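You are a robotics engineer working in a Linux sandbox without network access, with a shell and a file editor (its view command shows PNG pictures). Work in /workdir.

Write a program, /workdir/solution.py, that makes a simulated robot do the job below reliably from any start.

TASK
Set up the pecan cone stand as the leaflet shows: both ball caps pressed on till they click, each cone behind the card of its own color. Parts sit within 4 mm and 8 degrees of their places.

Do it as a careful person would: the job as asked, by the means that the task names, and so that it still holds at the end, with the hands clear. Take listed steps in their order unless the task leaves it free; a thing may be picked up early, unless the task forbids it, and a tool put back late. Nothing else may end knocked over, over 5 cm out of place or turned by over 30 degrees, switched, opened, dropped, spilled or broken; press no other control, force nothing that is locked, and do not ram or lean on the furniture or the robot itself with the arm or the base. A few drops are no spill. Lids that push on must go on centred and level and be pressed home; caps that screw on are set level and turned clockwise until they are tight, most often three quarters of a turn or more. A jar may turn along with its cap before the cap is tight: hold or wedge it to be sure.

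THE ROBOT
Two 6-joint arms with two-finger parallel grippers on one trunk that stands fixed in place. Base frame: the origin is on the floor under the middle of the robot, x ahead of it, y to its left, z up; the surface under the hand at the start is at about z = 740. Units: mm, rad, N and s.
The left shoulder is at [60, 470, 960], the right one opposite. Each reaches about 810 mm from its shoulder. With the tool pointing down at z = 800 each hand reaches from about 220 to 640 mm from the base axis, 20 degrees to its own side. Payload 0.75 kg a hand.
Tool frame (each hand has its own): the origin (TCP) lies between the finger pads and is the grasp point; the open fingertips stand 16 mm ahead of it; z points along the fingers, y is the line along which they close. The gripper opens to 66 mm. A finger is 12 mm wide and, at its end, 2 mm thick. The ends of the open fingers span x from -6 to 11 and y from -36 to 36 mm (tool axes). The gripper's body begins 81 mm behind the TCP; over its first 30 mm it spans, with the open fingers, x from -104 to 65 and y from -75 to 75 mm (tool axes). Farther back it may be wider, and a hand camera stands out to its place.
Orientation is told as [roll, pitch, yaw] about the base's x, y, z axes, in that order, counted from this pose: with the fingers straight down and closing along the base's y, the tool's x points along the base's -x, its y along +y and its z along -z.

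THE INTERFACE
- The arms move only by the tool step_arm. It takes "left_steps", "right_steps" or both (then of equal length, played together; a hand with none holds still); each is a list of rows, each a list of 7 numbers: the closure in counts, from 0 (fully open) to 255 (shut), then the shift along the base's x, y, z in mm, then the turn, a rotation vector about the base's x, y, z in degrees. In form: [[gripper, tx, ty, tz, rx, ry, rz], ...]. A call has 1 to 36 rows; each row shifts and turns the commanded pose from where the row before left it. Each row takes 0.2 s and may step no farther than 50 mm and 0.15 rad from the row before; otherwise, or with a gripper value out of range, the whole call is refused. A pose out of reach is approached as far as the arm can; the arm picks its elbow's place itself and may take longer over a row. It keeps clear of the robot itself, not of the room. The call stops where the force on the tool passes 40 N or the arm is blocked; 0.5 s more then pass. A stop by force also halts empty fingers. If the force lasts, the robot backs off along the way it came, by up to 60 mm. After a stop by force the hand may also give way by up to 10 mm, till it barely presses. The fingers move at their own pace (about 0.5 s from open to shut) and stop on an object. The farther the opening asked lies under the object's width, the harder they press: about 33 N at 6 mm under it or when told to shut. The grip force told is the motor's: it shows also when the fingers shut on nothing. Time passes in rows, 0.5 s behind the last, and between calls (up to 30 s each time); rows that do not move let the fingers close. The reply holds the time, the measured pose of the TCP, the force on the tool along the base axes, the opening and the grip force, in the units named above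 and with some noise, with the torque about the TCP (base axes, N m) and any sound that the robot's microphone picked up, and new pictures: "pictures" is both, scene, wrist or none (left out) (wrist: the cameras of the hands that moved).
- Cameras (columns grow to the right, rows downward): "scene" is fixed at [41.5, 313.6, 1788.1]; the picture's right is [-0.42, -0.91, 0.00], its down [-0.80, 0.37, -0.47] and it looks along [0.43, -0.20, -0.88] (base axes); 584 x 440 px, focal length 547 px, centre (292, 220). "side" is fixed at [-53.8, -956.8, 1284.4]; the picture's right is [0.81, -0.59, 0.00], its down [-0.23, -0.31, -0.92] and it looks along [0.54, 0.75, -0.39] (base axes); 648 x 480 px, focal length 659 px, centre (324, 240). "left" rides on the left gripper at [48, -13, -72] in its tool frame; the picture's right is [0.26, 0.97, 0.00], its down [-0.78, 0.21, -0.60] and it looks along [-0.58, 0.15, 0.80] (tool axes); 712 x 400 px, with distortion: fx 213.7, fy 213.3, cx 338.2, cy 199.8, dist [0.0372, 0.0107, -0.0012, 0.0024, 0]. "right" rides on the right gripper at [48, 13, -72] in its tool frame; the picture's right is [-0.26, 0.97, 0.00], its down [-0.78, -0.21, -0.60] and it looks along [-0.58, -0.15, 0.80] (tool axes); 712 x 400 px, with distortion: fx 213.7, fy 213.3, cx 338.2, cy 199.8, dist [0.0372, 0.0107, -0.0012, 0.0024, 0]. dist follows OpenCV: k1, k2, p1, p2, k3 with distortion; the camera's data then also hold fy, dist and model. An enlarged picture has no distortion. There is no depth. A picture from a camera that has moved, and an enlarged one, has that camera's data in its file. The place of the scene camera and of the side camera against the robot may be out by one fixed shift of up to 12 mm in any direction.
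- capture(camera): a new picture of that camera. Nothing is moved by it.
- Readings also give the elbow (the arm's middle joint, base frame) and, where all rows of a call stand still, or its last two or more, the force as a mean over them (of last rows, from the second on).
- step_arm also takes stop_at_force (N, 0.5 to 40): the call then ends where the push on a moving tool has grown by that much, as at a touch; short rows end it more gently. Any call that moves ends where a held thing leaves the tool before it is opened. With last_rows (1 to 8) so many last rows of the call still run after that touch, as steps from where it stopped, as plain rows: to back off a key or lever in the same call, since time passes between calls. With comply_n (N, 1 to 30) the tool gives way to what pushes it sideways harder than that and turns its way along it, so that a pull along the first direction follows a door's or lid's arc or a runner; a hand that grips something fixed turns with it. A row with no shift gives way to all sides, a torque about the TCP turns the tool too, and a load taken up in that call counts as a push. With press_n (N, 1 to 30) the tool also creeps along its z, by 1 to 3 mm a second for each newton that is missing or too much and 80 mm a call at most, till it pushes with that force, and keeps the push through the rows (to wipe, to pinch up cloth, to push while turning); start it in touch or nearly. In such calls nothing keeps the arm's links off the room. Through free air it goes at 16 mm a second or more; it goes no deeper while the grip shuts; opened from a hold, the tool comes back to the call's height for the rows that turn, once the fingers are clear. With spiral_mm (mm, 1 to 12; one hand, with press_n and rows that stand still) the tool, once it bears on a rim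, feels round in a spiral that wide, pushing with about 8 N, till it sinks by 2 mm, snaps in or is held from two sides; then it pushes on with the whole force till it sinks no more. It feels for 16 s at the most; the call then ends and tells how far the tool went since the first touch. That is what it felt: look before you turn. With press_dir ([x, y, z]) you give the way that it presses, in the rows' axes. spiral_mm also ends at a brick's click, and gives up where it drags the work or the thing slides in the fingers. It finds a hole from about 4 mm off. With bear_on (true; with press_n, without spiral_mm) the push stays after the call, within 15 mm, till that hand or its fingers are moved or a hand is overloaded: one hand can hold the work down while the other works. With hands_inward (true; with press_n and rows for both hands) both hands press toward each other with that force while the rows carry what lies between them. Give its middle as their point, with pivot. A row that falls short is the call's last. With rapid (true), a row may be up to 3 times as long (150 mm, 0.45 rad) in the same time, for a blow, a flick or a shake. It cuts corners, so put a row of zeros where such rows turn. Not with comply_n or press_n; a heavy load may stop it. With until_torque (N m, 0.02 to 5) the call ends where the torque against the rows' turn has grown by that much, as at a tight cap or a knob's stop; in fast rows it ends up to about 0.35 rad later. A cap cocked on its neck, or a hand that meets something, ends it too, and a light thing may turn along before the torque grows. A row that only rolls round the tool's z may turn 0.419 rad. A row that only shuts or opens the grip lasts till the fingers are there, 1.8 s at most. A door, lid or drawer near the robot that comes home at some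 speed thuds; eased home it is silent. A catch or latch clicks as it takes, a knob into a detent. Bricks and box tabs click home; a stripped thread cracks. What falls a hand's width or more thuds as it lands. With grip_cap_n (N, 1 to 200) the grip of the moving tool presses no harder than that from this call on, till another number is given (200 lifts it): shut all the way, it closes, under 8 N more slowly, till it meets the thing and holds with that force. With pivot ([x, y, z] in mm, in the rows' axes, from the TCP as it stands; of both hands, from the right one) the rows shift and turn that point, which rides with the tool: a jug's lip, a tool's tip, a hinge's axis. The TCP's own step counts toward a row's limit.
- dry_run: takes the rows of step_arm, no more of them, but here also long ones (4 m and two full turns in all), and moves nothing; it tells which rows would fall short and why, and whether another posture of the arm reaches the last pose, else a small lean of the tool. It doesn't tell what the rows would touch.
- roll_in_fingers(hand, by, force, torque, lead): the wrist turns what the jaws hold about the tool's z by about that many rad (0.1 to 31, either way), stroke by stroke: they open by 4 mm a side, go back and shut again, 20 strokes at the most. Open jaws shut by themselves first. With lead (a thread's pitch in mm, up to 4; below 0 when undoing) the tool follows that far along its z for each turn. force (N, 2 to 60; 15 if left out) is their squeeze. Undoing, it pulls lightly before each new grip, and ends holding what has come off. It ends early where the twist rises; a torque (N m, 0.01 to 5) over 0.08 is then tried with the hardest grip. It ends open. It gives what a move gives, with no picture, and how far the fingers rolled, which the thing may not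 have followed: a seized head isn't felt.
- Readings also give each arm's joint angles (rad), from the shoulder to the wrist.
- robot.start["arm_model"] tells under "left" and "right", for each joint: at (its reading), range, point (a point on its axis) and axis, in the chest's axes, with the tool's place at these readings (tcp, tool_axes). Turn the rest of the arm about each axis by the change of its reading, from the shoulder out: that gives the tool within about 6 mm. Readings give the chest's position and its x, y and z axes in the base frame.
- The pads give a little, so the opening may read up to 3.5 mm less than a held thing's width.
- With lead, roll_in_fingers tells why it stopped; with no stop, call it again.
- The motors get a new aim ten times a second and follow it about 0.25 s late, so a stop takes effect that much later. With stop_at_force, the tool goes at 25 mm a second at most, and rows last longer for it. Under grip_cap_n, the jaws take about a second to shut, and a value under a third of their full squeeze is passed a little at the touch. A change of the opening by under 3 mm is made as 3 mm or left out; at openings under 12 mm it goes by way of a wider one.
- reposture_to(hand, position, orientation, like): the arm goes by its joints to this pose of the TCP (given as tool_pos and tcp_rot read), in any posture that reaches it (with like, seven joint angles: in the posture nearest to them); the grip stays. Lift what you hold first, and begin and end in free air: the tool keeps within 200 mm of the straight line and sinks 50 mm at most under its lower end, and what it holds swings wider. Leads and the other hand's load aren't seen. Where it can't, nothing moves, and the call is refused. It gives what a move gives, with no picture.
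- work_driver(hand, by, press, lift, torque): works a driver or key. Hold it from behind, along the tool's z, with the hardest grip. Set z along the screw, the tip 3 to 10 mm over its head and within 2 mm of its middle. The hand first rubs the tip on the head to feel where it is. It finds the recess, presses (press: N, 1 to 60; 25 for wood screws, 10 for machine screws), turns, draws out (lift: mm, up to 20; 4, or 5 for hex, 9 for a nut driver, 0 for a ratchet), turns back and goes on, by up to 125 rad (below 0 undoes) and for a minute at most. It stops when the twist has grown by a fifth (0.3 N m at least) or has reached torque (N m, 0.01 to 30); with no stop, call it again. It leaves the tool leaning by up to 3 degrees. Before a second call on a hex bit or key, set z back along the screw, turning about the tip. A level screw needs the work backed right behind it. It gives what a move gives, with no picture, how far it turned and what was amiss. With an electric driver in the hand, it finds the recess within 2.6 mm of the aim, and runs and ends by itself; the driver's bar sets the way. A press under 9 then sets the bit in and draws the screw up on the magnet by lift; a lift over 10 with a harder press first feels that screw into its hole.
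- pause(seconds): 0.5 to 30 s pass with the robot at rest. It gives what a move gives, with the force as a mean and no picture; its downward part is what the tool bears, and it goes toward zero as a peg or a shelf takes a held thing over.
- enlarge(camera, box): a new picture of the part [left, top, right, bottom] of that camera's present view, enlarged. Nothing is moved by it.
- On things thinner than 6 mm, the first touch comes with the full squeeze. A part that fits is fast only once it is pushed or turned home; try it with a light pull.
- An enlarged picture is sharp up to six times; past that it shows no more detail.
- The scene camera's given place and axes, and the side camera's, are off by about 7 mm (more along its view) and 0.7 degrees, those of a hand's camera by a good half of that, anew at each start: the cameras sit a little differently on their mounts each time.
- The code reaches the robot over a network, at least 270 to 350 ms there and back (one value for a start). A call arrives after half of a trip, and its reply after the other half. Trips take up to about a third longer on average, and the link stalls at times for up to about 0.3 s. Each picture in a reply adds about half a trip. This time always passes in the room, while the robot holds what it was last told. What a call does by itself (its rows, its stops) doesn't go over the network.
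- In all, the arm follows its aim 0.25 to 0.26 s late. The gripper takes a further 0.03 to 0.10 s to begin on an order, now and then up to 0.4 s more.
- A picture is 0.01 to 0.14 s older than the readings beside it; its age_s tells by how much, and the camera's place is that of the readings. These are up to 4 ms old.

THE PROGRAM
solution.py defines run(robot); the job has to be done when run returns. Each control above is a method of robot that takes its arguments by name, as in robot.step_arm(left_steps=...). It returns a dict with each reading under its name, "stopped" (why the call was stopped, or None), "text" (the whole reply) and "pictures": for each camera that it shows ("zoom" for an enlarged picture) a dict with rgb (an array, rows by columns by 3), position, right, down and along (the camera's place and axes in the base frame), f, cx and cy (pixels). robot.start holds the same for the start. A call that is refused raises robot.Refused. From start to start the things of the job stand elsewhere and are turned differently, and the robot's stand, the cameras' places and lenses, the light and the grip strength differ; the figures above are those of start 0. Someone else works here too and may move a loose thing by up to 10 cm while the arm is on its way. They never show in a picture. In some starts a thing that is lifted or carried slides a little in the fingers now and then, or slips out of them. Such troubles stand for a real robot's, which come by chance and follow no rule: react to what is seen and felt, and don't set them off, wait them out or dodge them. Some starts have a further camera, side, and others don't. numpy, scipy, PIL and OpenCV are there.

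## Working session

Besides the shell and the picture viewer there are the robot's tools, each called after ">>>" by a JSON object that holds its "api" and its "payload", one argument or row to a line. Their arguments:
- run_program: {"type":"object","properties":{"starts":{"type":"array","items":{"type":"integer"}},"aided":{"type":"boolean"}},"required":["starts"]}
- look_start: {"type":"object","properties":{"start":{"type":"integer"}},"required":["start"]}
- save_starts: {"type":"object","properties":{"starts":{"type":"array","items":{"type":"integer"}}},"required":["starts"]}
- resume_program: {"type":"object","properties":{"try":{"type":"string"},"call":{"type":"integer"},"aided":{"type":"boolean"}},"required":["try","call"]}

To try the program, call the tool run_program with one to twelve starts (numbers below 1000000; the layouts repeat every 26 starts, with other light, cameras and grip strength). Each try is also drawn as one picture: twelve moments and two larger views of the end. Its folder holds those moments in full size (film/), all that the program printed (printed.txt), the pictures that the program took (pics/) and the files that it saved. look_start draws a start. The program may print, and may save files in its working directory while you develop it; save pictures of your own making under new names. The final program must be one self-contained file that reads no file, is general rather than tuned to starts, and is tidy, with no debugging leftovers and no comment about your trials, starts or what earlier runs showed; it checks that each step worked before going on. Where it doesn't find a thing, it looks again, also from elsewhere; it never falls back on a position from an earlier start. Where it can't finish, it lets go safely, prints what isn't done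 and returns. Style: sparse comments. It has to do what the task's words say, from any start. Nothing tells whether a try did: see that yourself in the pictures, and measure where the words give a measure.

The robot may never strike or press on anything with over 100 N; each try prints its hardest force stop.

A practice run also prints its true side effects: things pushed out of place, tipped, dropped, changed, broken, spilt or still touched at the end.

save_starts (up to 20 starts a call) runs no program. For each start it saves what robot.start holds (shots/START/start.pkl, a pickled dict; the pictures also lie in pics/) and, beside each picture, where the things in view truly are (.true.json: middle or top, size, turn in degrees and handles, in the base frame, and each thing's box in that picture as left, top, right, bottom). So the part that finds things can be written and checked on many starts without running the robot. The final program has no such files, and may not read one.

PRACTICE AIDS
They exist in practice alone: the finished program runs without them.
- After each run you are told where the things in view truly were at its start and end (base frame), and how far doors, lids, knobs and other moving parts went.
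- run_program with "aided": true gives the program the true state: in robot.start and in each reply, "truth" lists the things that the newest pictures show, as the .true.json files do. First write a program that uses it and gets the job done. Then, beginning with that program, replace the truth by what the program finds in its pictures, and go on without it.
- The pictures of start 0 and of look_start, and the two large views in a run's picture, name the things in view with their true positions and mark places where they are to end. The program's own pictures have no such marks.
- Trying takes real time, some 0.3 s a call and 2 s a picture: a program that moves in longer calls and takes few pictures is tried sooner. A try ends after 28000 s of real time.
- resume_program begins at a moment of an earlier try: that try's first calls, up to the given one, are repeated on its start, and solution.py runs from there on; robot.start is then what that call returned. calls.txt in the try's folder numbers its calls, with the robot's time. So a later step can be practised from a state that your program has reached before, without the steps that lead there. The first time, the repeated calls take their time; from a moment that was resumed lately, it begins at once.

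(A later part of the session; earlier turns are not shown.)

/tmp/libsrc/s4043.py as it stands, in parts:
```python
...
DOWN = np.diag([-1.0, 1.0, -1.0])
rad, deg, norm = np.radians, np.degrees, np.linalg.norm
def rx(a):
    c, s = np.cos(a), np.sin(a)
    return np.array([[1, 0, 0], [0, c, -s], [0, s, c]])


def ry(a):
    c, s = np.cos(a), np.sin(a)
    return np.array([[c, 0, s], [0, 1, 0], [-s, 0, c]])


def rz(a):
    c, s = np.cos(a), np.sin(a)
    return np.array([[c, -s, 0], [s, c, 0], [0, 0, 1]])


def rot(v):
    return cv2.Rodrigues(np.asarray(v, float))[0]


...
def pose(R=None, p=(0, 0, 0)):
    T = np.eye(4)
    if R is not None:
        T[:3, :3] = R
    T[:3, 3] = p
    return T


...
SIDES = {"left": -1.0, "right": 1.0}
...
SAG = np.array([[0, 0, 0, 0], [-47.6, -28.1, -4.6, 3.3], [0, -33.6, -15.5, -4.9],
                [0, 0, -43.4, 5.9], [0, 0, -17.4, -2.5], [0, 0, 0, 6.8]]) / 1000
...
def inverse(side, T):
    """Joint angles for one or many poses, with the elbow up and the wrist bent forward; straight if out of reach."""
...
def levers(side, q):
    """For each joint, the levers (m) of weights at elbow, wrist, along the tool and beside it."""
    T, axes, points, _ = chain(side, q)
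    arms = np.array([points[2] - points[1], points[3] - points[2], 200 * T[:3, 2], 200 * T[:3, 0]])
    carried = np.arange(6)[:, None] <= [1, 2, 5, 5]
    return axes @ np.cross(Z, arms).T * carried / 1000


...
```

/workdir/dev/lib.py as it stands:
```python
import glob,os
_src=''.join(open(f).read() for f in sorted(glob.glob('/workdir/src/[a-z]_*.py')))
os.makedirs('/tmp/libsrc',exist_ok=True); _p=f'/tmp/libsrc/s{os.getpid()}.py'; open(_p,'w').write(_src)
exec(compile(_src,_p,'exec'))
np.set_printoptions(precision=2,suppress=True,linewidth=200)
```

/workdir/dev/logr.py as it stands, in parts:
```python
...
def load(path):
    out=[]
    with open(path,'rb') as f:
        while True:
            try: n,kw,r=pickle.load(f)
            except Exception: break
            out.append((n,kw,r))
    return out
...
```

```bash
cd /workdir; cut -c1-210 runs/020_start0/dev.txt | awk 'NR>28' | head -230
```

```text
[75] move miss [-2.  -0.3 -2.2] [ 0.   0.4 -0.1] z 760.7 F [-8.7, 7.2, 3.5]
[76] set_fingers 0 -> 53.0
[77] move miss [ 0.7 -0.3  5.4] [ 0.  -0.3  0.2] z 768.3 F [4.4, -3.5, -6.3]
[78] move miss [ 0.5 -0.3  5.3] [-0.3 -0.4 -0.2] z 783.0 F [1.2, -0.7, -6.6]
[78] lay [331. 353. 750.]
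[83] look8 left0.67,scene0.86,side0.80 shelf 0.71 d[ 3.2 -0.6  1.4] [ 0.1 -0.5 -0. ] lb[ 2.5 -0.9  1.3]0.51 1.3s
[84] move miss [ 0.9 -0.6  1.4] [-0.1 -0.2  0.1] z 781.2 F [-3.0, 2.2, 1.4]
[87] look9 left0.74,scene0.82,side0.85 shelf 0.78 d[ 0.9  0.  -5.2] [-0.2  0.4 -0.2] lb[ 3.6 -0.9  1.1]0.45 0.9s
[88] move miss [ 0.9 -0.  -0.3] [-0.1 -0.4 -0.1] z 787.9 F [-4.3, 2.3, 3.3]
[91] look10 left0.74,scene0.86,side0.84 shelf 0.78 d[-0.2  0.3 -0.3] [ 0. -0.  0.] lb[ 3.1 -0.6  0.7]0.17 1.5s
[92] move miss [-2.3  1.  -2.3] [0.4 0.2 0.1] z 775.9 F [-6.2, 2.5, 8.0]
[93] set_fingers 66 -> 65.9
[94] move miss [-3.5  1.2 -1.9] [0.4 0.8 0. ] z 807.8 F [1.2, -0.8, -5.4]
[95] look11 left0.85 shelf 0.83 d[ 1.2 -0.   0. ] [ 0.   0.  -0.2] lb[1.7 0.1 0.5]0.58 0.4s
[95] CHECKPOINT base wall 264s
[95] slide base 12 to [429.  28.] -5
[95] grasp left base at [594.  73. 740.] lean 15
[96] set_fingers 17.5 -> 17.7
[98] look12 left0.87 base 0.83 d[ 0.6 -0.3  0. ] [ 0.  0. -0.] lb[-0.  -0.6  0.7]0.16 0.2s
[99] move miss [ 0.6  0.8 -0.5] [-0.1  0.3  0.2] z 800.9 F [-9.0, 4.5, 0.9]
[100] look13 left0.91 base 0.89 d[ 0.1 -0.   0. ] [0. 0. 0.] lb[-0.1 -0.4  0.4]0.15 0.2s
[101] move miss [-0.1 -1.9  1.6] [ 0.1 -0.3  0. ] z 798.8 F [-9.9, 5.0, 1.4]
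[102] move miss [ 0.4  3.1 -3.6] [0.3 0.3 0.1] z 804.0 F [-1.8, 1.1, 3.3]
[103] move miss [-0.3 -1.7  1.2] [-0.2 -0.2  0.1] z 799.1 F [-13.3, 6.2, 0.1]
[104] look14 left0.90 base 0.90 d[-0.   0.1  0. ] [ 0.  0. -0.] lb[-0.2 -0.6  0.4]0.12 0.2s
[105] move miss [-0.7 -0.9 -0.9] [-0.  -0.2 -0.2] z 766.3 F [-2.8, 1.4, 4.1]
[106] set_fingers 0 -> 10.3
[107] move miss [-4.9 -1.5  0.3] [ 0.   0.2 -0.1] z 766.0 F [10.8, -8.4, -4.4]
[109] look15 left0.83,scene0.97 base 0.97 d[-0.3  0.3  0. ] [0.  0.  0.1] lb[ 0.4 -0.6  0.3]0.15 0.2s
[110] move miss [-1.9  2.2  0. ] [-0.3  0.3  1.3] z 766.1 F [7.8, -7.5, -5.1]
[112] look16 left0.89,scene0.94 base 0.96 d[-0.8 -1.3  0. ] [ 0.   0.  -0.6] lb[ 0.2 -0.7  0.6]0.22 0.3s
[113] move miss [-3.6 -1.  -0.9] [-0.1  0.4  1.2] z 767.1 F [-5.3, 9.6, 4.0]
[115] look17 left0.82,scene0.96 base 0.92 d[0.3 0.5 0. ] [0.  0.  0.3] lb[-0.2 -0.7  0.5]0.29 0.5s
[116] move miss [-6.4 -2.6 -0.6] [ 0.   0.6 -1.2] z 767.2 F [-5.5, 13.1, 2.4]
[118] look18 left0.85,scene0.98 base 0.95 d[0.5 2.5 0. ] [0.  0.  0.9] lb[-1.  -0.3 -0. ]0.08 0.2s
[119] move miss [1.3 1.  0. ] [-0.1  0.  -0.2] z 766.8 F [-6.6, 12.3, 2.1]
[120] set_fingers 17.5 -> 18.1
[121] move miss [-0.4 -0.2  4. ] [-0.2  0.1 -0.3] z 798.0 F [1.0, -1.8, -6.2]
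[123] look19 left0.81,scene0.98 base 0.92 d[ 1.3  0.  -0. ] [-0.  0. -0.] lb[-1.  -0.1 -0. ]0.17 0.4s
[123] CHECKPOINT base wall 336s
[123] grasp right board at [ 514. -170.  746.] lean 10
[124] set_fingers 22 -> 22.0
[126] look20 right0.89 board 0.87 d[ 0.  -0.3  0. ] [ 0.  0. -0.] rb[-0.  -0.2  0.4]0.12 0.3s
[127] move miss [-0.5  1.1 -0.9] [-0.2  0.1 -0.2] z 878.0 F [1.0, 0.7, 2.7]
[128] look21 right0.91 board 0.90 d[-0.1  0.1  0. ] [ 0.  0. -0.] rb[ 0.1 -0.3  0.3]0.12 0.1s
[129] move miss [0.8 1.3 0.7] [ 0.1 -0.2  0.1] z 876.5 F [0.2, -0.3, 3.6]
[130] move miss [2.4 1.5 2.5] [ 0.4 -0.5  0.2] z 874.7 F [-7.1, -6.1, 1.2]
[131] move miss [-0.4  0.4 -0.4] [ 0.  -0.1 -0.2] z 877.6 F [-5.5, -3.0, 2.6]
[132] look22 right0.91 board 0.89 d[-0.  -0.1  0. ] [ 0.  0. -0.] rb[ 0.2 -0.4  0.1]0.13 0.2s
[133] move miss [-2.9 -1.7 -2.5] [-0.4  0.3  0.1] z 829.6 F [1.7, 0.8, 4.0]
[134] set_fingers 0 -> 9.3
[135] move miss [-0.5 -0.3  4.9] [ 0.1 -0.1  0.1] z 837.1 F [1.2, 1.5, -6.9]
[136] move miss [-0.1 -0.6  4.8] [-0.1  0.1 -0.1] z 872.3 F [2.5, 1.5, -6.8]
[136] put_up right left end board
[142] look23 right0.88,scene0.97,side0.87 board 0.89 d[1.1 0.1 1.5] [-0.4 -0.6 -0.2] | base 0.90 d[-0.3 -0.7  0. ] [-0.   0.  -0.1] rb[0.4 0.9 1. ]0.08 0.8s
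[143] move miss [-0.2 -0.1 -3.7] [-0.2 -0.  -0. ] z 846.8 F [-1.3, -2.7, 2.5]
[146] look24 right0.90,scene0.97,side0.87 board 0.90 d[-0.2  0.   0.3] [0.  0.1 0.1] | base 0.91 d[ 0. -0. -0.] [-0.  0. -0.] rb[0.4 0.9 1.4]0.12 0.4s
[147] move miss [-1.3  1.3  0.1] [ 0.4 -0.1 -0.1] z 843.1 F [-3.5, -6.6, 1.0]
[150] look25 right0.91,scene0.96,side0.86 board 0.91 d[ 0.1 -0.2 -0.4] [-0.1  0.  -0.1] | base 0.91 d[-0. -0. -0.] [-0.  0.  0.] rb[0.5 0.9 1. ]0.11 0.5s
[151] move miss [ 1.4  0.2 -0.1] [-0.1 -0.1  0.1] z 843.2 F [-2.9, -3.3, 1.7]
[152] move miss [ 0.3  0.1 -0.1] [-0.1  0.3  0.1] z 843.3 F [-3.3, -5.5, 1.2]
[153] move miss [-0.1 -1.5 -4.9] [-0.2  0.5  0.1] z 836.1 F [0.8, -0.5, 7.3]
[156] look26 right0.89,scene0.97,side0.89 board 0.91 d[-1.   0.3  0. ] [0.3 0.5 0.2] | base 0.90 d[-0.   0.6  0. ] [-0.   0.  -0.3] rb[0.3 0.5 1.4]0.17 0.5s
[157] move miss [-0.7 -2.2 -2.7] [-0.1  0.  -0.1] z 845.5 F [-2.4, -5.0, -4.0]
[160] look27 right0.88,scene0.96,side0.88 board 0.88 d[ 0.6 -0.1  0.3] [-0.2 -0.2 -0.2] | base 0.91 d[0.1 0.1 0. ] [-0.  0. -0.] rb[0.4 0.8 1.1]0.14 0.8s
[161] move miss [0.2 1.5 0.6] [ 0.3 -0.4  0. ] z 842.4 F [-1.6, -3.5, 1.0]
[164] look28 right0.90,scene0.96,side0.87 board 0.89 d[ 0.1 -0.3 -0.4] [-0.  0.  0.] | base 0.91 d[-0.  0.  0.] [ 0. -0. -0.] rb[0.5 0.5 0.9]0.11 0.4s
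[165] move miss [-0.2 -2.3 -1.7] [-0.4  0.4 -0. ] z 844.8 F [0.1, -0.6, 2.6]
[166] move miss [-0.8  1.  -0.2] [ 0.1  0.2 -0.1] z 843.4 F [-1.3, -2.1, 2.5]
[169] look29 right0.90,scene0.97,side0.87 board 0.91 d[-0.2  0.1  0.2] [-0.  0. -0.] | base 0.91 d[-0.  0.  0.] [ 0. -0.  0.] rb[0.4 0.7 1.2]0.10 0.8s
[170] move miss [ 0.1 -1.  -0.2] [-0.3 -0.1  0. ] z 843.4 F [1.7, 1.4, 2.2]
[171] move miss [0.6 0.3 0.4] [ 0.2 -0.3 -0.2] z 842.9 F [-1.8, -6.2, 1.7]
[172] move miss [-0.   1.   1.5] [ 0.3 -0.1  0.3] z 841.7 F [-4.4, -8.0, 1.4]
[173] move miss [-0.7 -0.6 -1.1] [ 0.   0.1 -0.3] z 844.3 F [-3.2, -4.9, 1.8]
[174] move miss [-1.2 -1.5 -2.4] [-0.6  0.4 -0.1] z 845.5 F [1.3, 1.8, 3.2]
[175] move miss [1.5 2.3 2.5] [ 0.6 -0.4  0.1] z 840.8 F [-3.2, -6.3, 0.6]
[176] move miss [-0.5 -0.5 -2.2] [0.1 0.1 0.3] z 833.4 F [0.7, -1.8, 3.3]
[179] look30 right0.85,scene0.97,side0.89 board 0.90 d[-0.4  0.1 -0.3] [0.1 0.3 0.1] | base 0.88 d[0.  0.5 0. ] [-0.   0.  -0.2] rb[0.4 0.6 1. ]0.12 0.3s
[180] move miss [-0.5 -0.2 -2.1] [-0.2 -0.2 -0. ] z 829.5 F [0.5, 0.8, 3.4]
[181] push (4, 4, 4) at [322.9  57.6 829. ] F [-2.0, -5.2, 5.4] w 9.3 
[182] push (0, 0) at [322.9  57.6 829. ] F [1.5, 4.1, 4.2] w 9.3 
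[183] set_fingers 22 -> 22.4
[184] move miss [ 0.4 -1.5  3.7] [-0.1 -0.1  0. ] z 875.0 F [1.0, 2.0, -5.3]
[187] look31 right0.81,scene0.97,side0.88 board 0.93 d[ 0.2  0.8 -0.3] [-0.1  0.2 -0.1] rb[0.7 0.6 1.5]0.12 0.6s
[187] CHECKPOINT left end board wall 477s
[187] grasp right board at [ 512. -122.  746.] lean 50
[188] set_fingers 22 -> 22.4
[191] look32 right0.87 board 0.93 d[ 0.  -0.3  0. ] [ 0.   0.  -0.1] rb[-0.3 -1.1 -0.7]0.32 0.3s
[192] move miss [ 1.  -0.1 -1.8] [-0.2  0.2  0.1] z 871.3 F [-1.2, -0.7, 2.9]
[193] move miss [ 1.2 -0.6  1.1] [ 0.3 -0.4 -0.2] z 818.6 F [-4.7, -5.2, 3.4]
[194] set_fingers 0 -> 9.1
[195] move miss [1.4 0.6 6.3] [ 0.6 -0.7  0.1] z 824.7 F [2.8, 2.8, -7.3]
[196] move miss [ 0.5 -0.2  5.8] [ 0.3 -0.4 -0.1] z 858.9 F [1.0, 0.0, -6.4]
[196] put_up right right end board
[201] look33 right0.89,scene0.94,side0.73 board 0.93 d[-0.2 -0.6 -0.2] [-0. -0.  0.] | base 0.93 d[0.5 0.6 0. ] [ 0.  -0.   0.1] rb[-0.1  0.5  0.2]0.30 0.8s
[202] move miss [-0.5  1.  -2.2] [-0.1  0.3 -0.1] z 835.2 F [-11.7, -8.1, 2.6]
[205] look34 right0.86,scene0.94,side0.76 board 0.92 d[0.1 0.3 0.3] [ 0.  -0.1 -0.1] | base 0.93 d[0.1 0.1 0. ] [ 0. -0. -0.] rb[-0.1  0.7  0.5]0.28 0.5s
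[206] move miss [-0.6 -0.1 -0.1] [ 0.2 -0.  -0.1] z 833.2 F [-12.3, -9.1, 1.2]
[209] look35 right0.88,scene0.95,side0.76 board 0.93 d[ 0.1 -0.2 -0.1] [-0.1 -0.  -0.1] | base 0.94 d[0.  0.1 0. ] [-0.  0. -0.] rb[-0.   0.5  0.4]0.27 0.4s
[210] move miss [-2.2 -1.3 -0.7] [-0.1  0.3  0.2] z 833.7 F [-3.0, -3.0, 1.6]
[211] move miss [-0.1  0.6 -0.5] [ 0.1 -0.  -0. ] z 833.6 F [-11.7, -8.3, 2.0]
[214] look36 right0.86,scene0.94,side0.77 board 0.92 d[0.1 0.2 0. ] [ 0.1 -0.1 -0.1] | base 0.92 d[-0. -0. -0.] [-0.  0. -0.] rb[-0.1  0.5  0.5]0.31 0.7s
[215] move miss [-0.6 -0.8 -5.1] [-0.2  0.3 -0. ] z 826.2 F [-10.5, -9.4, 5.1]
[218] look37 right0.83,scene0.95,side0.76 board 0.93 d[-1.   0.1 -0. ] [0.  0.6 0.5] | base 0.91 d[ 0.2  0.4 -0. ] [-0.   0.   0.2] rb[-0.1  0.5  0.5]0.24 0.4s
[219] move miss [0.4 0.1 5.9] [ 0.  -0.1  0. ] z 826.5 F [13.3, 9.7, -8.1]
[222] look38 right0.82,scene0.94,side0.78 board 0.93 d[-0.4  0.3  0.2] [0.1 0.3 0.2] | base 0.91 d[ 0.2  0.3 -0. ] [ 0. -0.  0.] rb[0.1 0.8 0.7]0.29 0.6s
[223] move miss [1.1 1.  0.4] [-0.1 -0.1  0.2] z 832.8 F [-12.9, -8.4, 2.5]
[226] look39 right0.87,scene0.94,side0.80 board 0.92 d[ 2.2  0.1 -0.2] [-0.1 -1.  -0.8] | base 0.95 d[-1.3 -1.5  0. ] [-0.   0.  -0.7] rb[0.4 1.  0.4]0.27 0.6s
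[227] move miss [ 0.7 -1.5 -0.3] [-0. -0. -0.] z 833.5 F [-14.8, -10.6, 3.2]
[230] look40 right0.88,scene0.95,side0.80 board 0.93 d[-0.3 -0.2  0.2] [0.1 0.  0.1] | base 0.94 d[-0.3 -0.3 -0. ] [-0.  0. -0.] rb[0.2 0.8 0.5]0.27 0.8s
[231] move miss [-0.2  0.4 -0.1] [0.1 0.1 0.1] z 833.2 F [-13.6, -9.4, 2.2]
[234] look41 right0.84,scene0.94,side0.81 board 0.93 d[-0.1 -0.  -0.1] [0. 0. 0.] | base 0.94 d[-0.1 -0.1  0. ] [ 0. -0.  0.] rb[0.3 0.8 0.4]0.28 0.7s
[235] move miss [-0.3  0.6 -0.1] [-0.1 -0.1 -0.1] z 833.2 F [-9.9, -7.0, 2.2]
[236] move miss [-1.  -0.6 -5.3] [-0.4 -0.1 -0.1] z 826.4 F [-8.1, -6.7, 6.4]
[239] look42 right0.80,scene0.94,side0.79 board 0.92 d[-1.5  0.2 -0.4] [0.3 0.8 0.4] | base 0.91 d[-0.1  0.1  0. ] [-0.   0.   0.1] rb[-0.1  0.7 -0.3]0.07 0.7s
[240] move miss [0.6 0.1 5.8] [ 0.4 -0.2  0.1] z 826.2 F [-0.2, -1.4, -3.5]
[243] look43 right0.81,scene0.94,side0.80 board 0.92 d[-0.1 -0.   0.4] [0.1 0.1 0.1] | base 0.91 d[ 0.3  0.3 -0. ] [ 0.  -0.   0.2] rb[0.1 0.6 0.1]0.13 0.3s
[244] move miss [-0.5 -1.2 -0. ] [-0.   0.1  0.1] z 833.1 F [-8.5, -5.5, 3.3]
[247] look44 right0.84,scene0.94,side0.82 board 0.93 d[1.4 0.2 0.2] [-0.  -0.8 -0.5] | base 0.94 d[-0.3 -0.7  0. ] [ 0.  -0.  -0.3] rb[0.2 0.7 0.4]0.23 0.7s
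[248] move miss [-0.   0.4  1.3] [-0.1  0.2 -0.3] z 831.8 F [-4.5, -2.7, 2.5]
[251] look45 right0.85,scene0.95,side0.80 board 0.93 d[-0.5 -0.1  0.1] [ 0.1 -0.   0. ] | base 0.94 d[-0.1 -0.1  0. ] [ 0. -0.  0.] rb[-0.3  0.6  0.4]0.27 0.6s
[252] move miss [0.6 1.  2.1] [ 0.3 -0.3  0.1] z 831.1 F [-9.5, -7.1, 1.8]
[253] move miss [ 0.3 -1.  -2.4] [ 0.2 -0.1 -0. ] z 835.7 F [-12.6, -9.0, 2.7]
[256] look46 right0.85,scene0.94,side0.81 board 0.93 d[0.2 0.1 0.1] [-0. -0. -0.] | base 0.93 d[-0.  -0.1  0. ] [ 0. -0. -0.] rb[-0.2  0.9  0.4]0.27 0.6s
[257] move miss [-0.9  1.3  0.1] [ 0.   0.1 -0. ] z 833.0 F [-12.5, -8.7, 3.1]
[260] look47 right0.85,scene0.94,side0.81 board 0.92 d[ 0.1 -0.2 -0.1] [ 0. -0.  0.] | base 0.94 d[-0. -0.  0.] [-0.  0.  0.] rb[-0.1  0.5  0.5]0.26 0.6s
[261] move miss [ 0.9 -0.2 -1.1] [ 0.   0.1 -0.1] z 834.3 F [-10.4, -7.5, 3.0]
[262] move miss [-0.6 -0.  -0.4] [-0.3  0.  -0.3] z 833.5 F [-8.4, -7.9, 2.0]
[263] move miss [ 0.1 -0.1  0.2] [ 0.1 -0.   0.3] z 833.1 F [-8.1, -5.8, 1.9]
[264] move miss [-1.2 -2.3 -6.2] [-0.7  0.4 -0.1] z 827.2 F [-2.4, -2.3, 4.1]
[267] look48 right0.83,scene0.94,side0.79 board 0.92 d[-1.1 -0.   0. ] [-0.1  0.6  0.5] | base 0.91 d[0.4 0.6 0. ] [ 0.  -0.   0.3] rb[-0.1  0.5  0.5]0.26 0.3s
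[268] move miss [0.3 0.2 4.5] [-0.  -0.3 -0. ] z 828.9 F [0.8, 1.8, -5.2]
[271] look49 right0.81,scene0.94,side0.80 board 0.91 d[ 0.5 -0.2  0.3] [-0.  -0.3 -0.2] | base 0.92 d[0.4 0.1 0. ] [ 0. -0.  0.] rb[-0.2  0.6  0.6]0.29 0.4s
[272] move miss [1.2 0.4 1.2] [ 0.  -0.2 -0.2] z 831.8 F [-12.6, -9.7, 2.5]
[275] look50 right0.84,scene0.94,side0.80 board 0.92 d[ 0.2  0.2 -0.4] [ 0.  -0.1 -0.1] | base 0.93 d[-0. -0.  0.] [-0.  0.  0.] rb[-0.1  0.7  0.3]0.24 0.5s
[276] move miss [-1.2 -0.3  0.5] [-0.1  0.   0.2] z 832.6 F [-12.0, -9.3, 1.2]
[277] move miss [-0.4  0.8 -0.4] [ 0.  -0.2  0.1] z 833.5 F [-12.4, -8.5, 1.4]
[278] move miss [-0.  -1.  -1.1] [ 0.   0.2 -0.1] z 834.2 F [-13.5, -8.8, 2.3]
[279] move miss [ 0.7  0.2 -1. ] [ 0.  -0.1  0.3] z 834.1 F [-12.5, -9.8, 2.0]
[280] move miss [-0.9 -1.  -1.3] [-0.2  0.2  0.1] z 834.4 F [-3.9, -2.8, 2.1]
[281] move miss [0.5 1.3 0.6] [ 0.   0.2 -0.6] z 832.5 F [-11.0, -8.5, 0.9]
[282] move miss [ 1.3 -0.1  1.8] [ 0.2 -0.   0.3] z 831.3 F [-11.9, -8.9, 3.0]
[283] move miss [ 0.6 -0.1  1. ] [ 0.1 -0.3 -0.3] z 832.1 F [-12.4, -9.0, 2.5]
[284] move miss [-0.6 -0.9 -5.2] [-0.5 -0.  -0.1] z 826.2 F [-2.9, -3.1, 5.9]
[287] look51 right0.82,scene0.94,side0.79 board 0.92 d[-0.9  0.4  0.1] [0.4 0.5 0.4] | base 0.91 d[-0.   0.2  0. ] [ 0.  -0.   0.1] rb[-0.1  0.5  0.3]0.25 0.5s
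[288] move miss [0.5 1.3 7.2] [ 0.3 -0.6  0.4] z 825.6 F [5.3, 3.9, -6.3]
[291] look52 right0.81,scene0.93,side0.80 board 0.93 d[0.2 0.  0.1] [0.  0.1 0. ] | base 0.90 d[ 0.   0.1 -0. ] [-0.  0. -0.] rb[0.2 0.6 0.4]0.18 0.7s
[292] move miss [-1.1 -0.8 -0.8] [-0.4  0.2  0.3] z 833.8 F [-13.8, -9.3, 1.9]
[295] look53 right0.84,scene0.95,side0.81 board 0.92 d[0.8 0.2 0.1] [ 0.  -0.7 -0.4] | base 0.94 d[-0.4 -0.8  0. ] [ 0.   0.  -0.5] rb[-0.1  0.7  0.5]0.26 0.7s
[296] move miss [ 0.   0.1 -0. ] [ 0.2  0.1 -0.1] z 833.2 F [-8.4, -5.2, 1.2]
[299] look54 right0.85,scene0.94,side0.81 board 0.92 d[ 0.1 -0.1 -0.1] [ 0.  -0.  -0.1] | base 0.92 d[-0.1 -0.1  0. ] [ 0. -0. -0.] rb[-0.   0.6  0.4]0.23 0.6s
[300] move miss [ 0.  -0.3 -0.5] [-0.  -0.1 -0.1] z 833.7 F [-13.6, -9.5, 2.7]
[301] move miss [-1.1  0.5 -4. ] [-0.3 -0.2  0.3] z 825.2 F [-12.4, -10.5, 6.7]
[304] look55 right0.81,scene0.93,side0.80 board 0.92 d[-1.3  1.   0.2] [0.9 0.8 0.6] | base 0.91 d[-0.   0.1  0. ] [0.  0.  0.1] rb[-0.1  0.7  0.1]0.10 0.7s
[305] move miss [-2.   0.4 -4. ] [-0.7  0.2 -0. ] z 821.1 F [-2.2, -3.0, 7.5]
[306] push (4, 4, 4) at [545.2   7.2 821.1] F [-10.7, -8.6, 6.6] w 9.1 
[307] push (0, 0) at [545.2   7.3 821.2] F [-9.1, -5.6, 1.7] w 9.1 
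[308] set_fingers 22 -> 22.0
[309] move miss [ 1.8 -0.5  7.2] [ 0.1 -0.7 -0.3] z 864.3 F [1.5, 0.7, -5.5]
[312] look56 right0.89,scene0.95,side0.82 board 0.95 d[1. 2. 0.] [0.1 0.4 0.9] rb[-0.4 -0.6 -0.4]0.25 1.4s
[312] CHECKPOINT right end board wall 749s
[312] grasp left shelf at [332. 354. 750.] lean 20
[313] set_fingers 66 -> 65.9
[315] look57 left0.88 shelf 0.91 d[-2.2  0.4  0. ] [ 0.   0.  -0.3] lb[ 0.1 -0.1  0.2]0.10 0.2s
[316] move miss [ 0.3 -0.6 -0.4] [0.  0.  0.3] z 798.5 F [-1.7, -0.2, 3.7]
[317] look58 left0.93 shelf 0.92 d[ 0.4 -0.8  0. ] [ 0.  0. -0.] lb[ 0.3 -0.7  0.3]0.15 0.2s
[318] move miss [ 0.  -0.5 -0.1] [-0.2 -0.2 -0. ] z 798.2 F [-2.6, 1.7, 3.0]
[319] move miss [ 0.3 -0.7  0.9] [-0.3  0.  -0.3] z 767.1 F [1.6, -0.9, 3.3]
[320] set_fingers 0 -> 53.4
[321] move miss [ 0.2 -1.1  1.9] [-0.3 -0.  -0.2] z 777.6 F [5.0, -3.9, -8.7]
[322] move miss [ 1.6 -1.   1.7] [-0.2 -0.4 -0. ] z 795.8 F [1.7, -1.5, -6.3]
[322] put_up left front shelf
[327] look59 left0.83,scene0.90,side0.78 shelf 0.85 d[-1.6 -1.1 -0.4] [ 0.5 -0.  -0.3] | base 0.89 d[0.2 0.6 0. ] [ 0.  0. -0.] lb[-1.1 -0.4 -0.9]0.11 0.6s
[328] move miss [ 1.4  1.2 -3.2] [0.4 0.4 0.1] z 873.7 F [1.0, -3.4, 3.1]
[331] look60 left0.83,scene0.88,side0.79 shelf 0.85 d[-0.   0.1 -0. ] [ 0.2  2.3 -0. ] | base 0.88 d[0.  0.1 0. ] [ 0. -0.  0.] lb[-1.  -0.3 -0.9]0.15 1.0s
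[332] move miss [2.4 0.6 2.1] [-0.3 -0.2  0.1] z 868.2 F [-7.9, 9.8, -0.1]
[335] look61 left0.83,scene0.88,side0.81 shelf 0.85 d[-0.3 -0.1  0.2] [ 0.3  4.4 -0. ] | base 0.90 d[-0.1  0.1  0. ] [ 0. -0.  0.] lb[-0.9 -0.4 -0.7]0.17 1.8s
[336] move miss [ 0.5  1.1 -1.6] [0.2 0.2 0.3] z 871.2 F [0.6, -3.1, 3.0]
[339] look62 left0.80,scene0.90,side0.81 shelf 0.85 d[-0.7  0.  -0.3] [ 0.1  3.1 -0.1] | base 0.89 d[ 0. -0.  0.] [ 0. -0.  0.] lb[-1.3 -0.4 -1. ]0.20 1.9s
[340] move miss [ 0.7  1.5 -0.6] [ 0.2  0.2 -0. ] z 869.8 F [0.6, -1.6, 2.9]
[343] look63 left0.81,scene0.89,side0.81 shelf 0.85 d[0.1 0.1 0.2] [ 0.1  2.1 -0.1] | base 0.90 d[0.1 0.  0. ] [-0.  0.  0.] lb[-1.  -0.3 -0.8]0.18 0.8s
[344] move miss [-0.   0.1  1.6] [-0.2 -0.   0. ] z 867.3 F [-2.4, 3.4, 0.6]
[347] look64 left0.81,scene0.88,side0.81 shelf 0.83 d[ 0.1 -0.1  0.2] [-0. -0.  0.] | base 0.88 d[ 0.  0. -0.] [-0.  0.  0.] lb[-0.9 -0.4 -0.6]0.19 1.1s
[348] move miss [ 0.9 -0.8  1.9] [-0.2 -0.2 -0.3] z 867.2 F [-2.9, 2.2, 1.3]
[349] move miss [ 0.7 -0.3 -1.3] [ 0.3  0.1 -0.1] z 870.3 F [1.2, -2.3, 1.2]
[352] look65 left0.80,scene0.87,side0.78 shelf 0.85 d[-0.1 -0.1 -0. ] [-0. -0.  0.] | base 0.84 d[0.  0.1 0. ] [-0.  0.  0.] lb[-1.  -0.5 -0.7]0.20 0.7s
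[353] move miss [-1.6  1.6 -2.5] [0.  0.2 0.3] z 871.5 F [-2.4, 1.7, 1.8]
[354] move miss [ 1.4  1.3 -0.4] [-0.1  0.1  0.4] z 869.4 F [-1.2, -0.6, 4.0]
[355] move miss [ 0.6  1.6 -0.2] [ 0.3 -0.   0.3] z 857.2 F [-0.6, -3.4, 3.5]
[358] look66 left0.81,scene0.90,side0.81 shelf 0.82 d[ 0.4  0.1 -0.1] [-0.2 -1.7 -0. ] | base 0.89 d[0. 0. 0.] [-0. -0. -0.] lb[-0.8 -0.4 -0.7]0.17 1.0s
[359] move miss [ -5.3   1.8 -12.9] [0.7 1.4 0.1] z 853.7 F [-7.2, 11.4, 11.4]
[360] push (4, 4, 4) at [429.4  15.  853.6] F [2.1, -7.1, 10.6] w 53.4 
[361] push (0, 0) at [429.   15.  853.7] F [-0.3, 0.1, 3.6] w 53.4 
[362] set_fingers 66 -> 65.9
[363] move miss [-1.3 -2.6  5.5] [-0.3 -0.  -0.4] z 878.3 F [0.8, -1.6, -5.7]
[366] look67 left0.65,scene0.79,side0.65 shelf 0.28 d[ 0.1  1.  -0.8] [-0.6  0.7  0. ] lb[-0.8 -0.5 -0.8]0.19 2.1s
[366] Traceback (most recent call last):
  File "solution.py", line 2000, in run
    job.fill(place); hooks.checkpoint(job,place.name)
    ~~~~~~~~^^^^^^^
  File "solution.py", line 1909, in fill
    return self.put_up(arm, place)
           ~~~~~~~~~~~^^^^^^^^^^^^
  File "/workdir/dev/hooks.py", line 61, in g
    r=f(self,*a,**k)
  File "solution.py", line 1969, in put_up
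    self.sight([arm.name, *self.fixed], P, {thing: 3})
    ~~~~~~~~~~^^^^^^^^^^^^^^^^^^^^^^^^^^^^^^^^^^^^^^^^
  File "solution.py", line 1661, in sight
    raise Trouble(f"the {thing} isn't to be seen where it should be")
<run_path>.Trouble: the shelf isn't to be seen where it should be
```

```bash
cd /workdir; cut -c1-210 runs/020_start27/dev.txt | head -40
```

```text
[45] missing [] edge 240.0
[45] CHECKPOINT survey wall 142s
[45] grasp left shelf at [398.  56. 740.] lean 10
[46] set_fingers 66 -> 65.9
[48] look1 left0.99 shelf 0.98 d[ 0.1 -0.   0. ] [ 0.  0. -0.] lb[-0.7  0.2  0.1]0.36 0.2s
[49] move miss [1.3 0.8 0.8] [ 0.1 -0.1  0.1] z 787.7 F [-4.0, 4.7, 3.3]
[50] look2 left0.99 shelf 0.98 d[0.1 0.  0. ] [0. 0. 0.] lb[-0.6 -0.1  0.1]0.38 0.2s
[51] move miss [-0.2  0.1 -1.7] [ 0.1  0.3 -0.3] z 790.2 F [-1.9, 0.4, 3.0]
[52] look3 left0.99 shelf 0.98 d[ 0.1 -0.   0. ] [0. 0. 0.] lb[-0.4  0.2 -0.1]0.38 0.2s
[53] move miss [ 0.4 -1.8  0.4] [-0.6 -0.4 -0.2] z 758.1 F [-2.9, 3.6, 4.0]
[54] set_fingers 0 -> 53.1
[55] move miss [ 3.9 -3.4  9.2] [-0.9 -1.1  0.2] z 761.5 F [1.5, -1.1, -6.9]
[56] move miss [ 1.4 -1.   5.9] [-0.7 -0.7 -0.1] z 775.6 F [-0.5, -0.7, -6.8]
[56] lay [276. 352. 740.]
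[61] look4 left0.73,scene0.87,side0.74 shelf 0.81 d[-0.5 -1.4 -0.3] [-0.4  0.8 -0. ] lb[ 0.4  0.3 -0.2]0.26 0.4s
[62] move miss [ 0.1 -0.7  0.8] [-0.  -0.4  0.1] z 769.4 F [-3.1, 1.8, 2.9]
[65] look5 left0.78,scene0.88,side0.78 shelf 0.87 d[ 0.2 -0.1  0.2] [ 0.  -0.3  0. ] lb[0.6 0.2 0. ]0.20 0.4s
[66] move miss [-1.7  0.  -5.5] [0.2 0.7 0.1] z 761.8 F [-1.8, 1.6, 27.8]
[67] set_fingers 66 -> 65.9
[68] move miss [-0.9  1.1 -1.2] [0.4 0.5 0.2] z 793.2 F [-0.7, 1.2, -6.7]
[69] look6 left0.54 shelf 0.45 d[ 3.2 -1.   0. ] [0. 0. 0.] lb[ 0.8  0.1 -0.8]0.35 0.8s
[69] CHECKPOINT base wall 207s
[69] grasp left shelf at [398.  56. 740.] lean 10
[70] set_fingers 66 -> 65.9
[72] look7 left0.30 shelf 0.02 d[-0.8 -0.2  0. ] [ 0.   0.  -1.5] lb[-0.7  0.   0.7]0.14 0.4s
[72] Traceback (most recent call last):
  File "solution.py", line 1996, in run
    while not job.bring_base(): hooks.checkpoint(job,'base')
              ~~~~~~~~~~~~~~^^
  File "solution.py", line 1895, in bring_base
    self.take(arm, thing, hold)
    ~~~~~~~~~^^^^^^^^^^^^^^^^^^
  File "solution.py", line 1693, in take
    self.grasp(arm, thing, hold, grips)
    ~~~~~~~~~~^^^^^^^^^^^^^^^^^^^^^^^^^
  File "/workdir/dev/hooks.py", line 61, in g
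    r=f(self,*a,**k)
  File "solution.py", line 1680, in grasp
    self.line_up(arm, above, [TIP], 1.0, lambda first: self.sight([arm.name], P, {thing: 5 if first else 2}))
    ~~~~~~~~~~~~^^^^^^^^^^^^^^^^^^^^^^^^^^^^^^^^^^^^^^^^^^^^^^^^^^^^^^^^^^^^^^^^^^^^^^^^^^^^^^^^^^^^^^^^^^^^^
```

```bash
cd /workdir; cat > dev/aims.py <<'E'
import sys; sys.path.insert(0,'/workdir/dev')
from lib import *; from logr import load
def aims(run):
    L=load(f'/workdir/runs/{run}/log.pkl'); aim={}; out=[]
    def rd(r,h):
        a=r[h+'_tcp_rot']; return pose(rz(a[2])@ry(a[1])@rx(a[0])@DOWN,r[h+'_tool_pos'])
    for i,(n,kw,r) in enumerate(L):
        if n=='reposture_to': aim[kw['hand']]=pose(Rotation.from_euler('xyz',kw['orientation']).as_matrix()@DOWN,kw['position'])
        if n=='step_arm':
            h='left' if 'left_steps' in kw else 'right'; Q=[]
            if h not in aim: continue
            for x in kw[h+'_steps']:
                T=aim[h]; aim[h]=pose(rot(rad(x[4:]))@T[:3,:3],T[:3,3]+x[1:4]); Q.append(inverse(SIDES[h],aim[h]))
            q=inverse(SIDES[h],rd(r,h)); out.append((i,h,np.array(Q),q,r))
            if r['stopped']: aim[h]=rd(r,h)
    return out
if __name__=='__main__':
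    a,b=map(int,sys.argv[2:4])
    for i,h,Q,q,r in aims(sys.argv[1]):
        if a<=i<=b and len(Q)>3:
            e=(Q[-1]-q-(levers(SIDES[h],q)*SAG).sum(1))*1000
            print(i,h[0],len(Q),'lag',e.round(1),'last moves',((Q[-1]-Q[-4])*1000).round(0),'elbow',((Q[:,2]-Q[-1,2])*1000).round(0)[-9:], 'q',(q[1:3]*1000).round(0))
E
python3 dev/aims.py 020_start0 97 105; python3 dev/aims.py 020_start0 143 176;python3 dev/aims.py 020_start0 248 284; python3 dev/aims.py 020_start0 328 356
```

```text
97 l 29 lag [-1.9 13.5 -9.   2.7  5.1 -8.3] last moves [ -1.  42. -67.   5.  24.  -8.] elbow [373. 312. 250. 189. 128.  67.  19.   0.   0.] q [ 867. 1082.]
99 l 4 lag [-4.  13.4 -5.8  5.2  4.6 -6.2] last moves [ -6.  41. -18.   0. -12.  -3.] elbow [ 18. -13.   0.   0.] q [ 875. 1086.]
101 l 7 lag [ 1.9  9.7 -3.4 -3.2  1.9  3. ] last moves [ -5.  41. -18.   0. -12.  -4.] elbow [ 14.  16.  18.  18. -13.   0.   0.] q [ 882. 1076.]
102 l 7 lag [-3.7 16.5 -2.6 -3.5  1.4 -1.5] last moves [ -8.  41. -18.   1. -11.  -6.] elbow [  7.  12.  16.  18. -13.   0.   0.] q [ 874. 1075.]
103 l 4 lag [ 0.3 11.3 -1.6 -3.7 -0.7  3.8] last moves [ -6.  41. -18.   1. -11.  -6.] elbow [ 18. -13.   0.   0.] q [ 883. 1074.]
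105 l 8 lag [ 2.3 10.6  8.9 -6.8 -9.   6.5] last moves [  0.  12.   0.  -2. -13.   4.] elbow [-7. -5. -3. -1. -0. -0.  0.  0.] q [ 942. 1074.]
143 r 7 lag [ 2.  14.   4.6 -0.5 -1.9  1.9] last moves [  7.  40. -11.  -1.  -8.   6.] elbow [-30. -11.   5.  11. -20.   0.   0.] q [ 831. 1001.]
147 r 7 lag [  4.7   7.   13.3   2.  -12.5   5.1] last moves [  7.  40. -12.  -1.  -9.   6.] elbow [ -2.   4.   9.  12. -20.   0.   0.] q [842. 994.]
151 r 7 lag [ 2.6 13.   1.3 -1.3 -2.4  2.3] last moves [  6.  40. -11.  -1.  -8.   6.] elbow [-11.  -1.   8.  11. -20.   0.   0.] q [ 831. 1013.]
152 r 7 lag [ 0.7 15.2 -2.4  3.5  2.2 -1.2] last moves [  7.  40. -11.  -1. -14.   6.] elbow [  9.  10.  11.  11. -20.   0.   0.] q [ 832. 1013.]
153 r 8 lag [-3.  20.5  3.9 10.1 -2.6 -9.7] last moves [-1.  4.  1.  1. -4. -1.] elbow [-5. -4. -3. -2. -1. -0.  0.  0.] q [ 843. 1016.]
157 r 5 lag [ -0.2 -12.8   6.2   2.9  -6.9  -2.6] last moves [ 0. -3. -3. -0.  6.  1.] elbow [14.  3.  1.  0.  0.] q [844. 984.]
161 r 7 lag [ 3.4 12.4  1.5 -1.4 -8.2  2.6] last moves [  7.  40. -12.  -1. -14.   7.] elbow [-12.  -1.   8.  12. -20.   0.   0.] q [842. 995.]
165 r 7 lag [ 0.7 13.2  5.4  2.2 -0.1  0.2] last moves [  7.  40. -12.  -1.  -8.   6.] elbow [ -1.   5.  10.  12. -20.   0.   0.] q [842. 989.]
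166 r 7 lag [ 2.2 15.8 -0.8  4.1 -0.6  2.1] last moves [  7.  40. -12.  -1. -13.   7.] elbow [ -1.   5.  10.  12. -20.   0.   0.] q [839. 997.]
170 r 7 lag [ 2.5 14.8  0.5 -0.4  3.2  3.4] last moves [  7.  40. -12.  -1. -10.   7.] elbow [ -2.   4.  10.  12. -20.   0.   0.] q [841. 995.]
171 r 7 lag [ 3.  11.5  6.2 -2.6 -6.9  6.4] last moves [  7.  40. -12.  -1. -14.   6.] elbow [  3.   7.  10.  12. -20.   0.   0.] q [845. 989.]
172 r 7 lag [ 2.7 10.2  4.5  1.2 -6.5 -1.6] last moves [  7.  40. -12.  -1.  -8.   5.] elbow [ -2.   4.  10.  12. -20.   0.   0.] q [844. 994.]
173 r 7 lag [  2.9   9.   12.9   2.1 -11.1   3.7] last moves [  7.  40. -12.  -1. -11.   7.] elbow [  2.   6.  10.  12. -20.   0.   0.] q [844. 986.]
174 r 7 lag [ 2.9 15.6  4.9  3.1  2.9  5.9] last moves [  7.  40. -12.  -1.  -9.   6.] elbow [ -5.   3.   9.  12. -20.   0.   0.] q [836. 999.]
175 r 7 lag [ 2.7 10.9  3.7  2.3 -9.7  3.1] last moves [  7.  40. -12.  -1. -14.   5.] elbow [  6.   8.  11.  12. -20.   0.   0.] q [844. 998.]
176 r 7 lag [  1.9  12.3  12.1   6.5 -13.   -5.6] last moves [-0.  3.  2.  0. -9. -2.] elbow [-9. -7. -5. -2. -1.  0.  0.] q [ 856. 1001.]
248 r 7 lag [ 3.  10.4 -2.2 -2.3  0.3  7.4] last moves [  8.  43. -32.   0.  -9.   2.] elbow [10. 20. 28. 32. -3.  0.  0.] q [1055.  842.]
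252 r 7 lag [ 3.  11.6 -6.4  2.8 -0.7 -2.4] last moves [  8.  43. -32.   1.  -9.  -2.] elbow [12. 21. 29. 32. -3.  0.  0.] q [1054.  841.]
253 r 7 lag [  0.8  12.2   5.3  13.6  -7.3 -16.7] last moves [  8.  43. -32.   0.  -9.   2.] elbow [19. 25. 30. 32. -3.  0.  0.] q [1054.  827.]
257 r 7 lag [ 3.8 11.9  0.5  8.  -6.  -5.1] last moves [  8.  43. -32.   0.  -5.   2.] elbow [ 0. 15. 27. 32. -3.  0.  0.] q [1053.  840.]
261 r 7 lag [ 1.9 17.3 -6.1  7.3 -3.2 -4.7] last moves [  7.  43. -32.   0.  -6.   0.] elbow [10. 20. 28. 32. -3.  0.  0.] q [1047.  846.]
262 r 7 lag [ 4.3 10.5  4.6  1.9 -8.7  0.5] last moves [  8.  43. -32.   0.  -9.   2.] elbow [21. 26. 30. 32. -3.  0.  0.] q [1057.  831.]
263 r 7 lag [ 2.3 15.1 -3.4  7.2 -2.5 -7.5] last moves [  7.  43. -32.   1.  -6.  -1.] elbow [ 9. 19. 28. 32. -3.  0.  0.] q [1050.  844.]
264 r 8 lag [ 1.6 17.2  4.3 -0.7 -6.7 -2.3] last moves [-0.  5. -1.  3. -1. -5.] elbow [6. 4. 3. 2. 1. 0. 0. 0.] q [1071.  830.]
268 r 5 lag [  2.9 -16.2  -0.7  -0.7  -0.3   3.9] last moves [ 0. -5. -0. -4.  5.  6.] elbow [-0.  0.  0.  0.  0.] q [1071.  826.]
272 r 8 lag [ 3.1 14.  -5.4  3.1 -5.7 -0.6] last moves [  8.  43. -32.   2.  -9.  -2.] elbow [ 4. 13. 22. 29. 32. -3.  0.  0.] q [1058.  834.]
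276 r 7 lag [ 3.3  9.4  2.9  3.6 -3.4 -4.3] last moves [  8.  43. -32.   1.  -9.   0.] elbow [18. 25. 30. 32. -3.  0.  0.] q [1063.  822.]
277 r 7 lag [ 5.1 11.3  1.8  4.8 -7.6 -7.2] last moves [  8.  43. -32.   0.  -9.   2.] elbow [10. 20. 29. 32. -3.  0.  0.] q [1059.  826.]
278 r 7 lag [ 2.8 10.8  5.9  7.8 -8.5 -8.4] last moves [  7.  43. -32.   0.  -8.   2.] elbow [14. 22. 29. 32. -3.  0.  0.] q [1059.  823.]
279 r 7 lag [ 1.9 18.3 -7.1  6.2 -3.2 -9.9] last moves [  8.  43. -32.   0.  -8.   2.] elbow [11. 21. 29. 32. -3.  0.  0.] q [1051.  839.]
280 r 7 lag [ 1.7 14.8  0.7  4.   0.3 -7.9] last moves [  8.  43. -32.   0.  -9.   2.] elbow [21. 28. 31. 32. -3.  0.  0.] q [1059.  825.]
281 r 7 lag [ 4.5 14.7 -2.1  2.4 -7.5  5.4] last moves [  8.  43. -32.   0.  -9.   2.] elbow [13. 22. 29. 32. -3.  0.  0.] q [1059.  829.]
282 r 7 lag [  1.2  18.9 -14.3   3.2   3.1  -0.7] last moves [  7.  43. -32.   1.  -6.  -2.] elbow [17. 24. 30. 32. -3.  0.  0.] q [1054.  841.]
283 r 7 lag [ 2.4 10.8  1.3  5.3 -9.3 -3.7] last moves [  8.  43. -32.   0.  -9.   2.] elbow [22. 29. 31. 32. -3.  0.  0.] q [1065.  818.]
284 r 8 lag [  4.   17.5  13.7  -0.7 -13.4  -2.5] last moves [ 0.  3.  2.  3. -4. -5.] elbow [-16.  -7.  -5.  -3.  -2.  -0.   0.   0.] q [1076.  822.]
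328 l 7 lag [-2.  18.  -5.8 -2.3  9.5 -1. ] last moves [ -7.  38.  -7.  -0. -11.  -3.] elbow [-17.  -6.   3.   7. -21.   0.   0.] q [ 739. 1105.]
332 l 8 lag [-4.  10.2 -1.7 -3.4  2.5 -0.2] last moves [ -8.  38.  -7.  -1. -11.  -2.] elbow [-16.  -9.  -1.   4.   7. -20.   0.   0.] q [ 738. 1134.]
336 l 10 lag [-4.2 15.7 -5.  -1.   9.3  1.3] last moves [ -9.  38.  -6.  -2. -12.   0.] elbow [-44. -31. -19.  -6.   3.   6. -20.   0.   0.] q [ 705. 1209.]
340 l 9 lag [-6.7 13.7 -2.6  2.4  8.1 -5.2] last moves [ -9.  38.  -6.  -3. -12.   1.] elbow [-21. -14.  -7.  -1.   4.   6. -19.   0.   0.] q [ 701. 1240.]
344 l 8 lag [-5.7  8.8  0.9  0.8  4.7 -1.1] last moves [ -9.  38.  -6.  -3. -12.   2.] elbow [-20. -12.  -3.   4.   6. -19.   0.   0.] q [ 697. 1268.]
348 l 7 lag [-6.3  8.  -0.1 -1.6  0.8 -4.5] last moves [ -9.  38.  -6.  -4. -18.   2.] elbow [  5.   6.   6.   6. -19.   0.   0.] q [ 695. 1271.]
349 l 7 lag [-7.1 15.5 -8.4  2.   7.7 -9.6] last moves [ -9.  38.  -6.  -4. -17.   5.] elbow [  1.   3.   6.   6. -19.   0.   0.] q [ 686. 1280.]
353 l 7 lag [-5.5 11.3  5.8  0.1  2.2  2.4] last moves [ -9.  38.   8.  -4. -18.   6.] elbow [  6.  -3.  -6.  -8. -19.   0.   0.] q [ 693. 1262.]
354 l 7 lag [-9.4 12.4  1.1  1.3  3.5  1.3] last moves [ -9.  38.  -6.  -4. -18.   2.] elbow [ -7.  -1.   4.   6. -19.   0.   0.] q [ 691. 1273.]
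355 l 9 lag [-9.3 12.6  0.9 -1.3  8.8  1.5] last moves [-1.  3.  2. -2. -4.  4.] elbow [-10.  -8.  -6.  -5.  -3.  -2.  -0.   0.   0.] q [ 709. 1284.]
```

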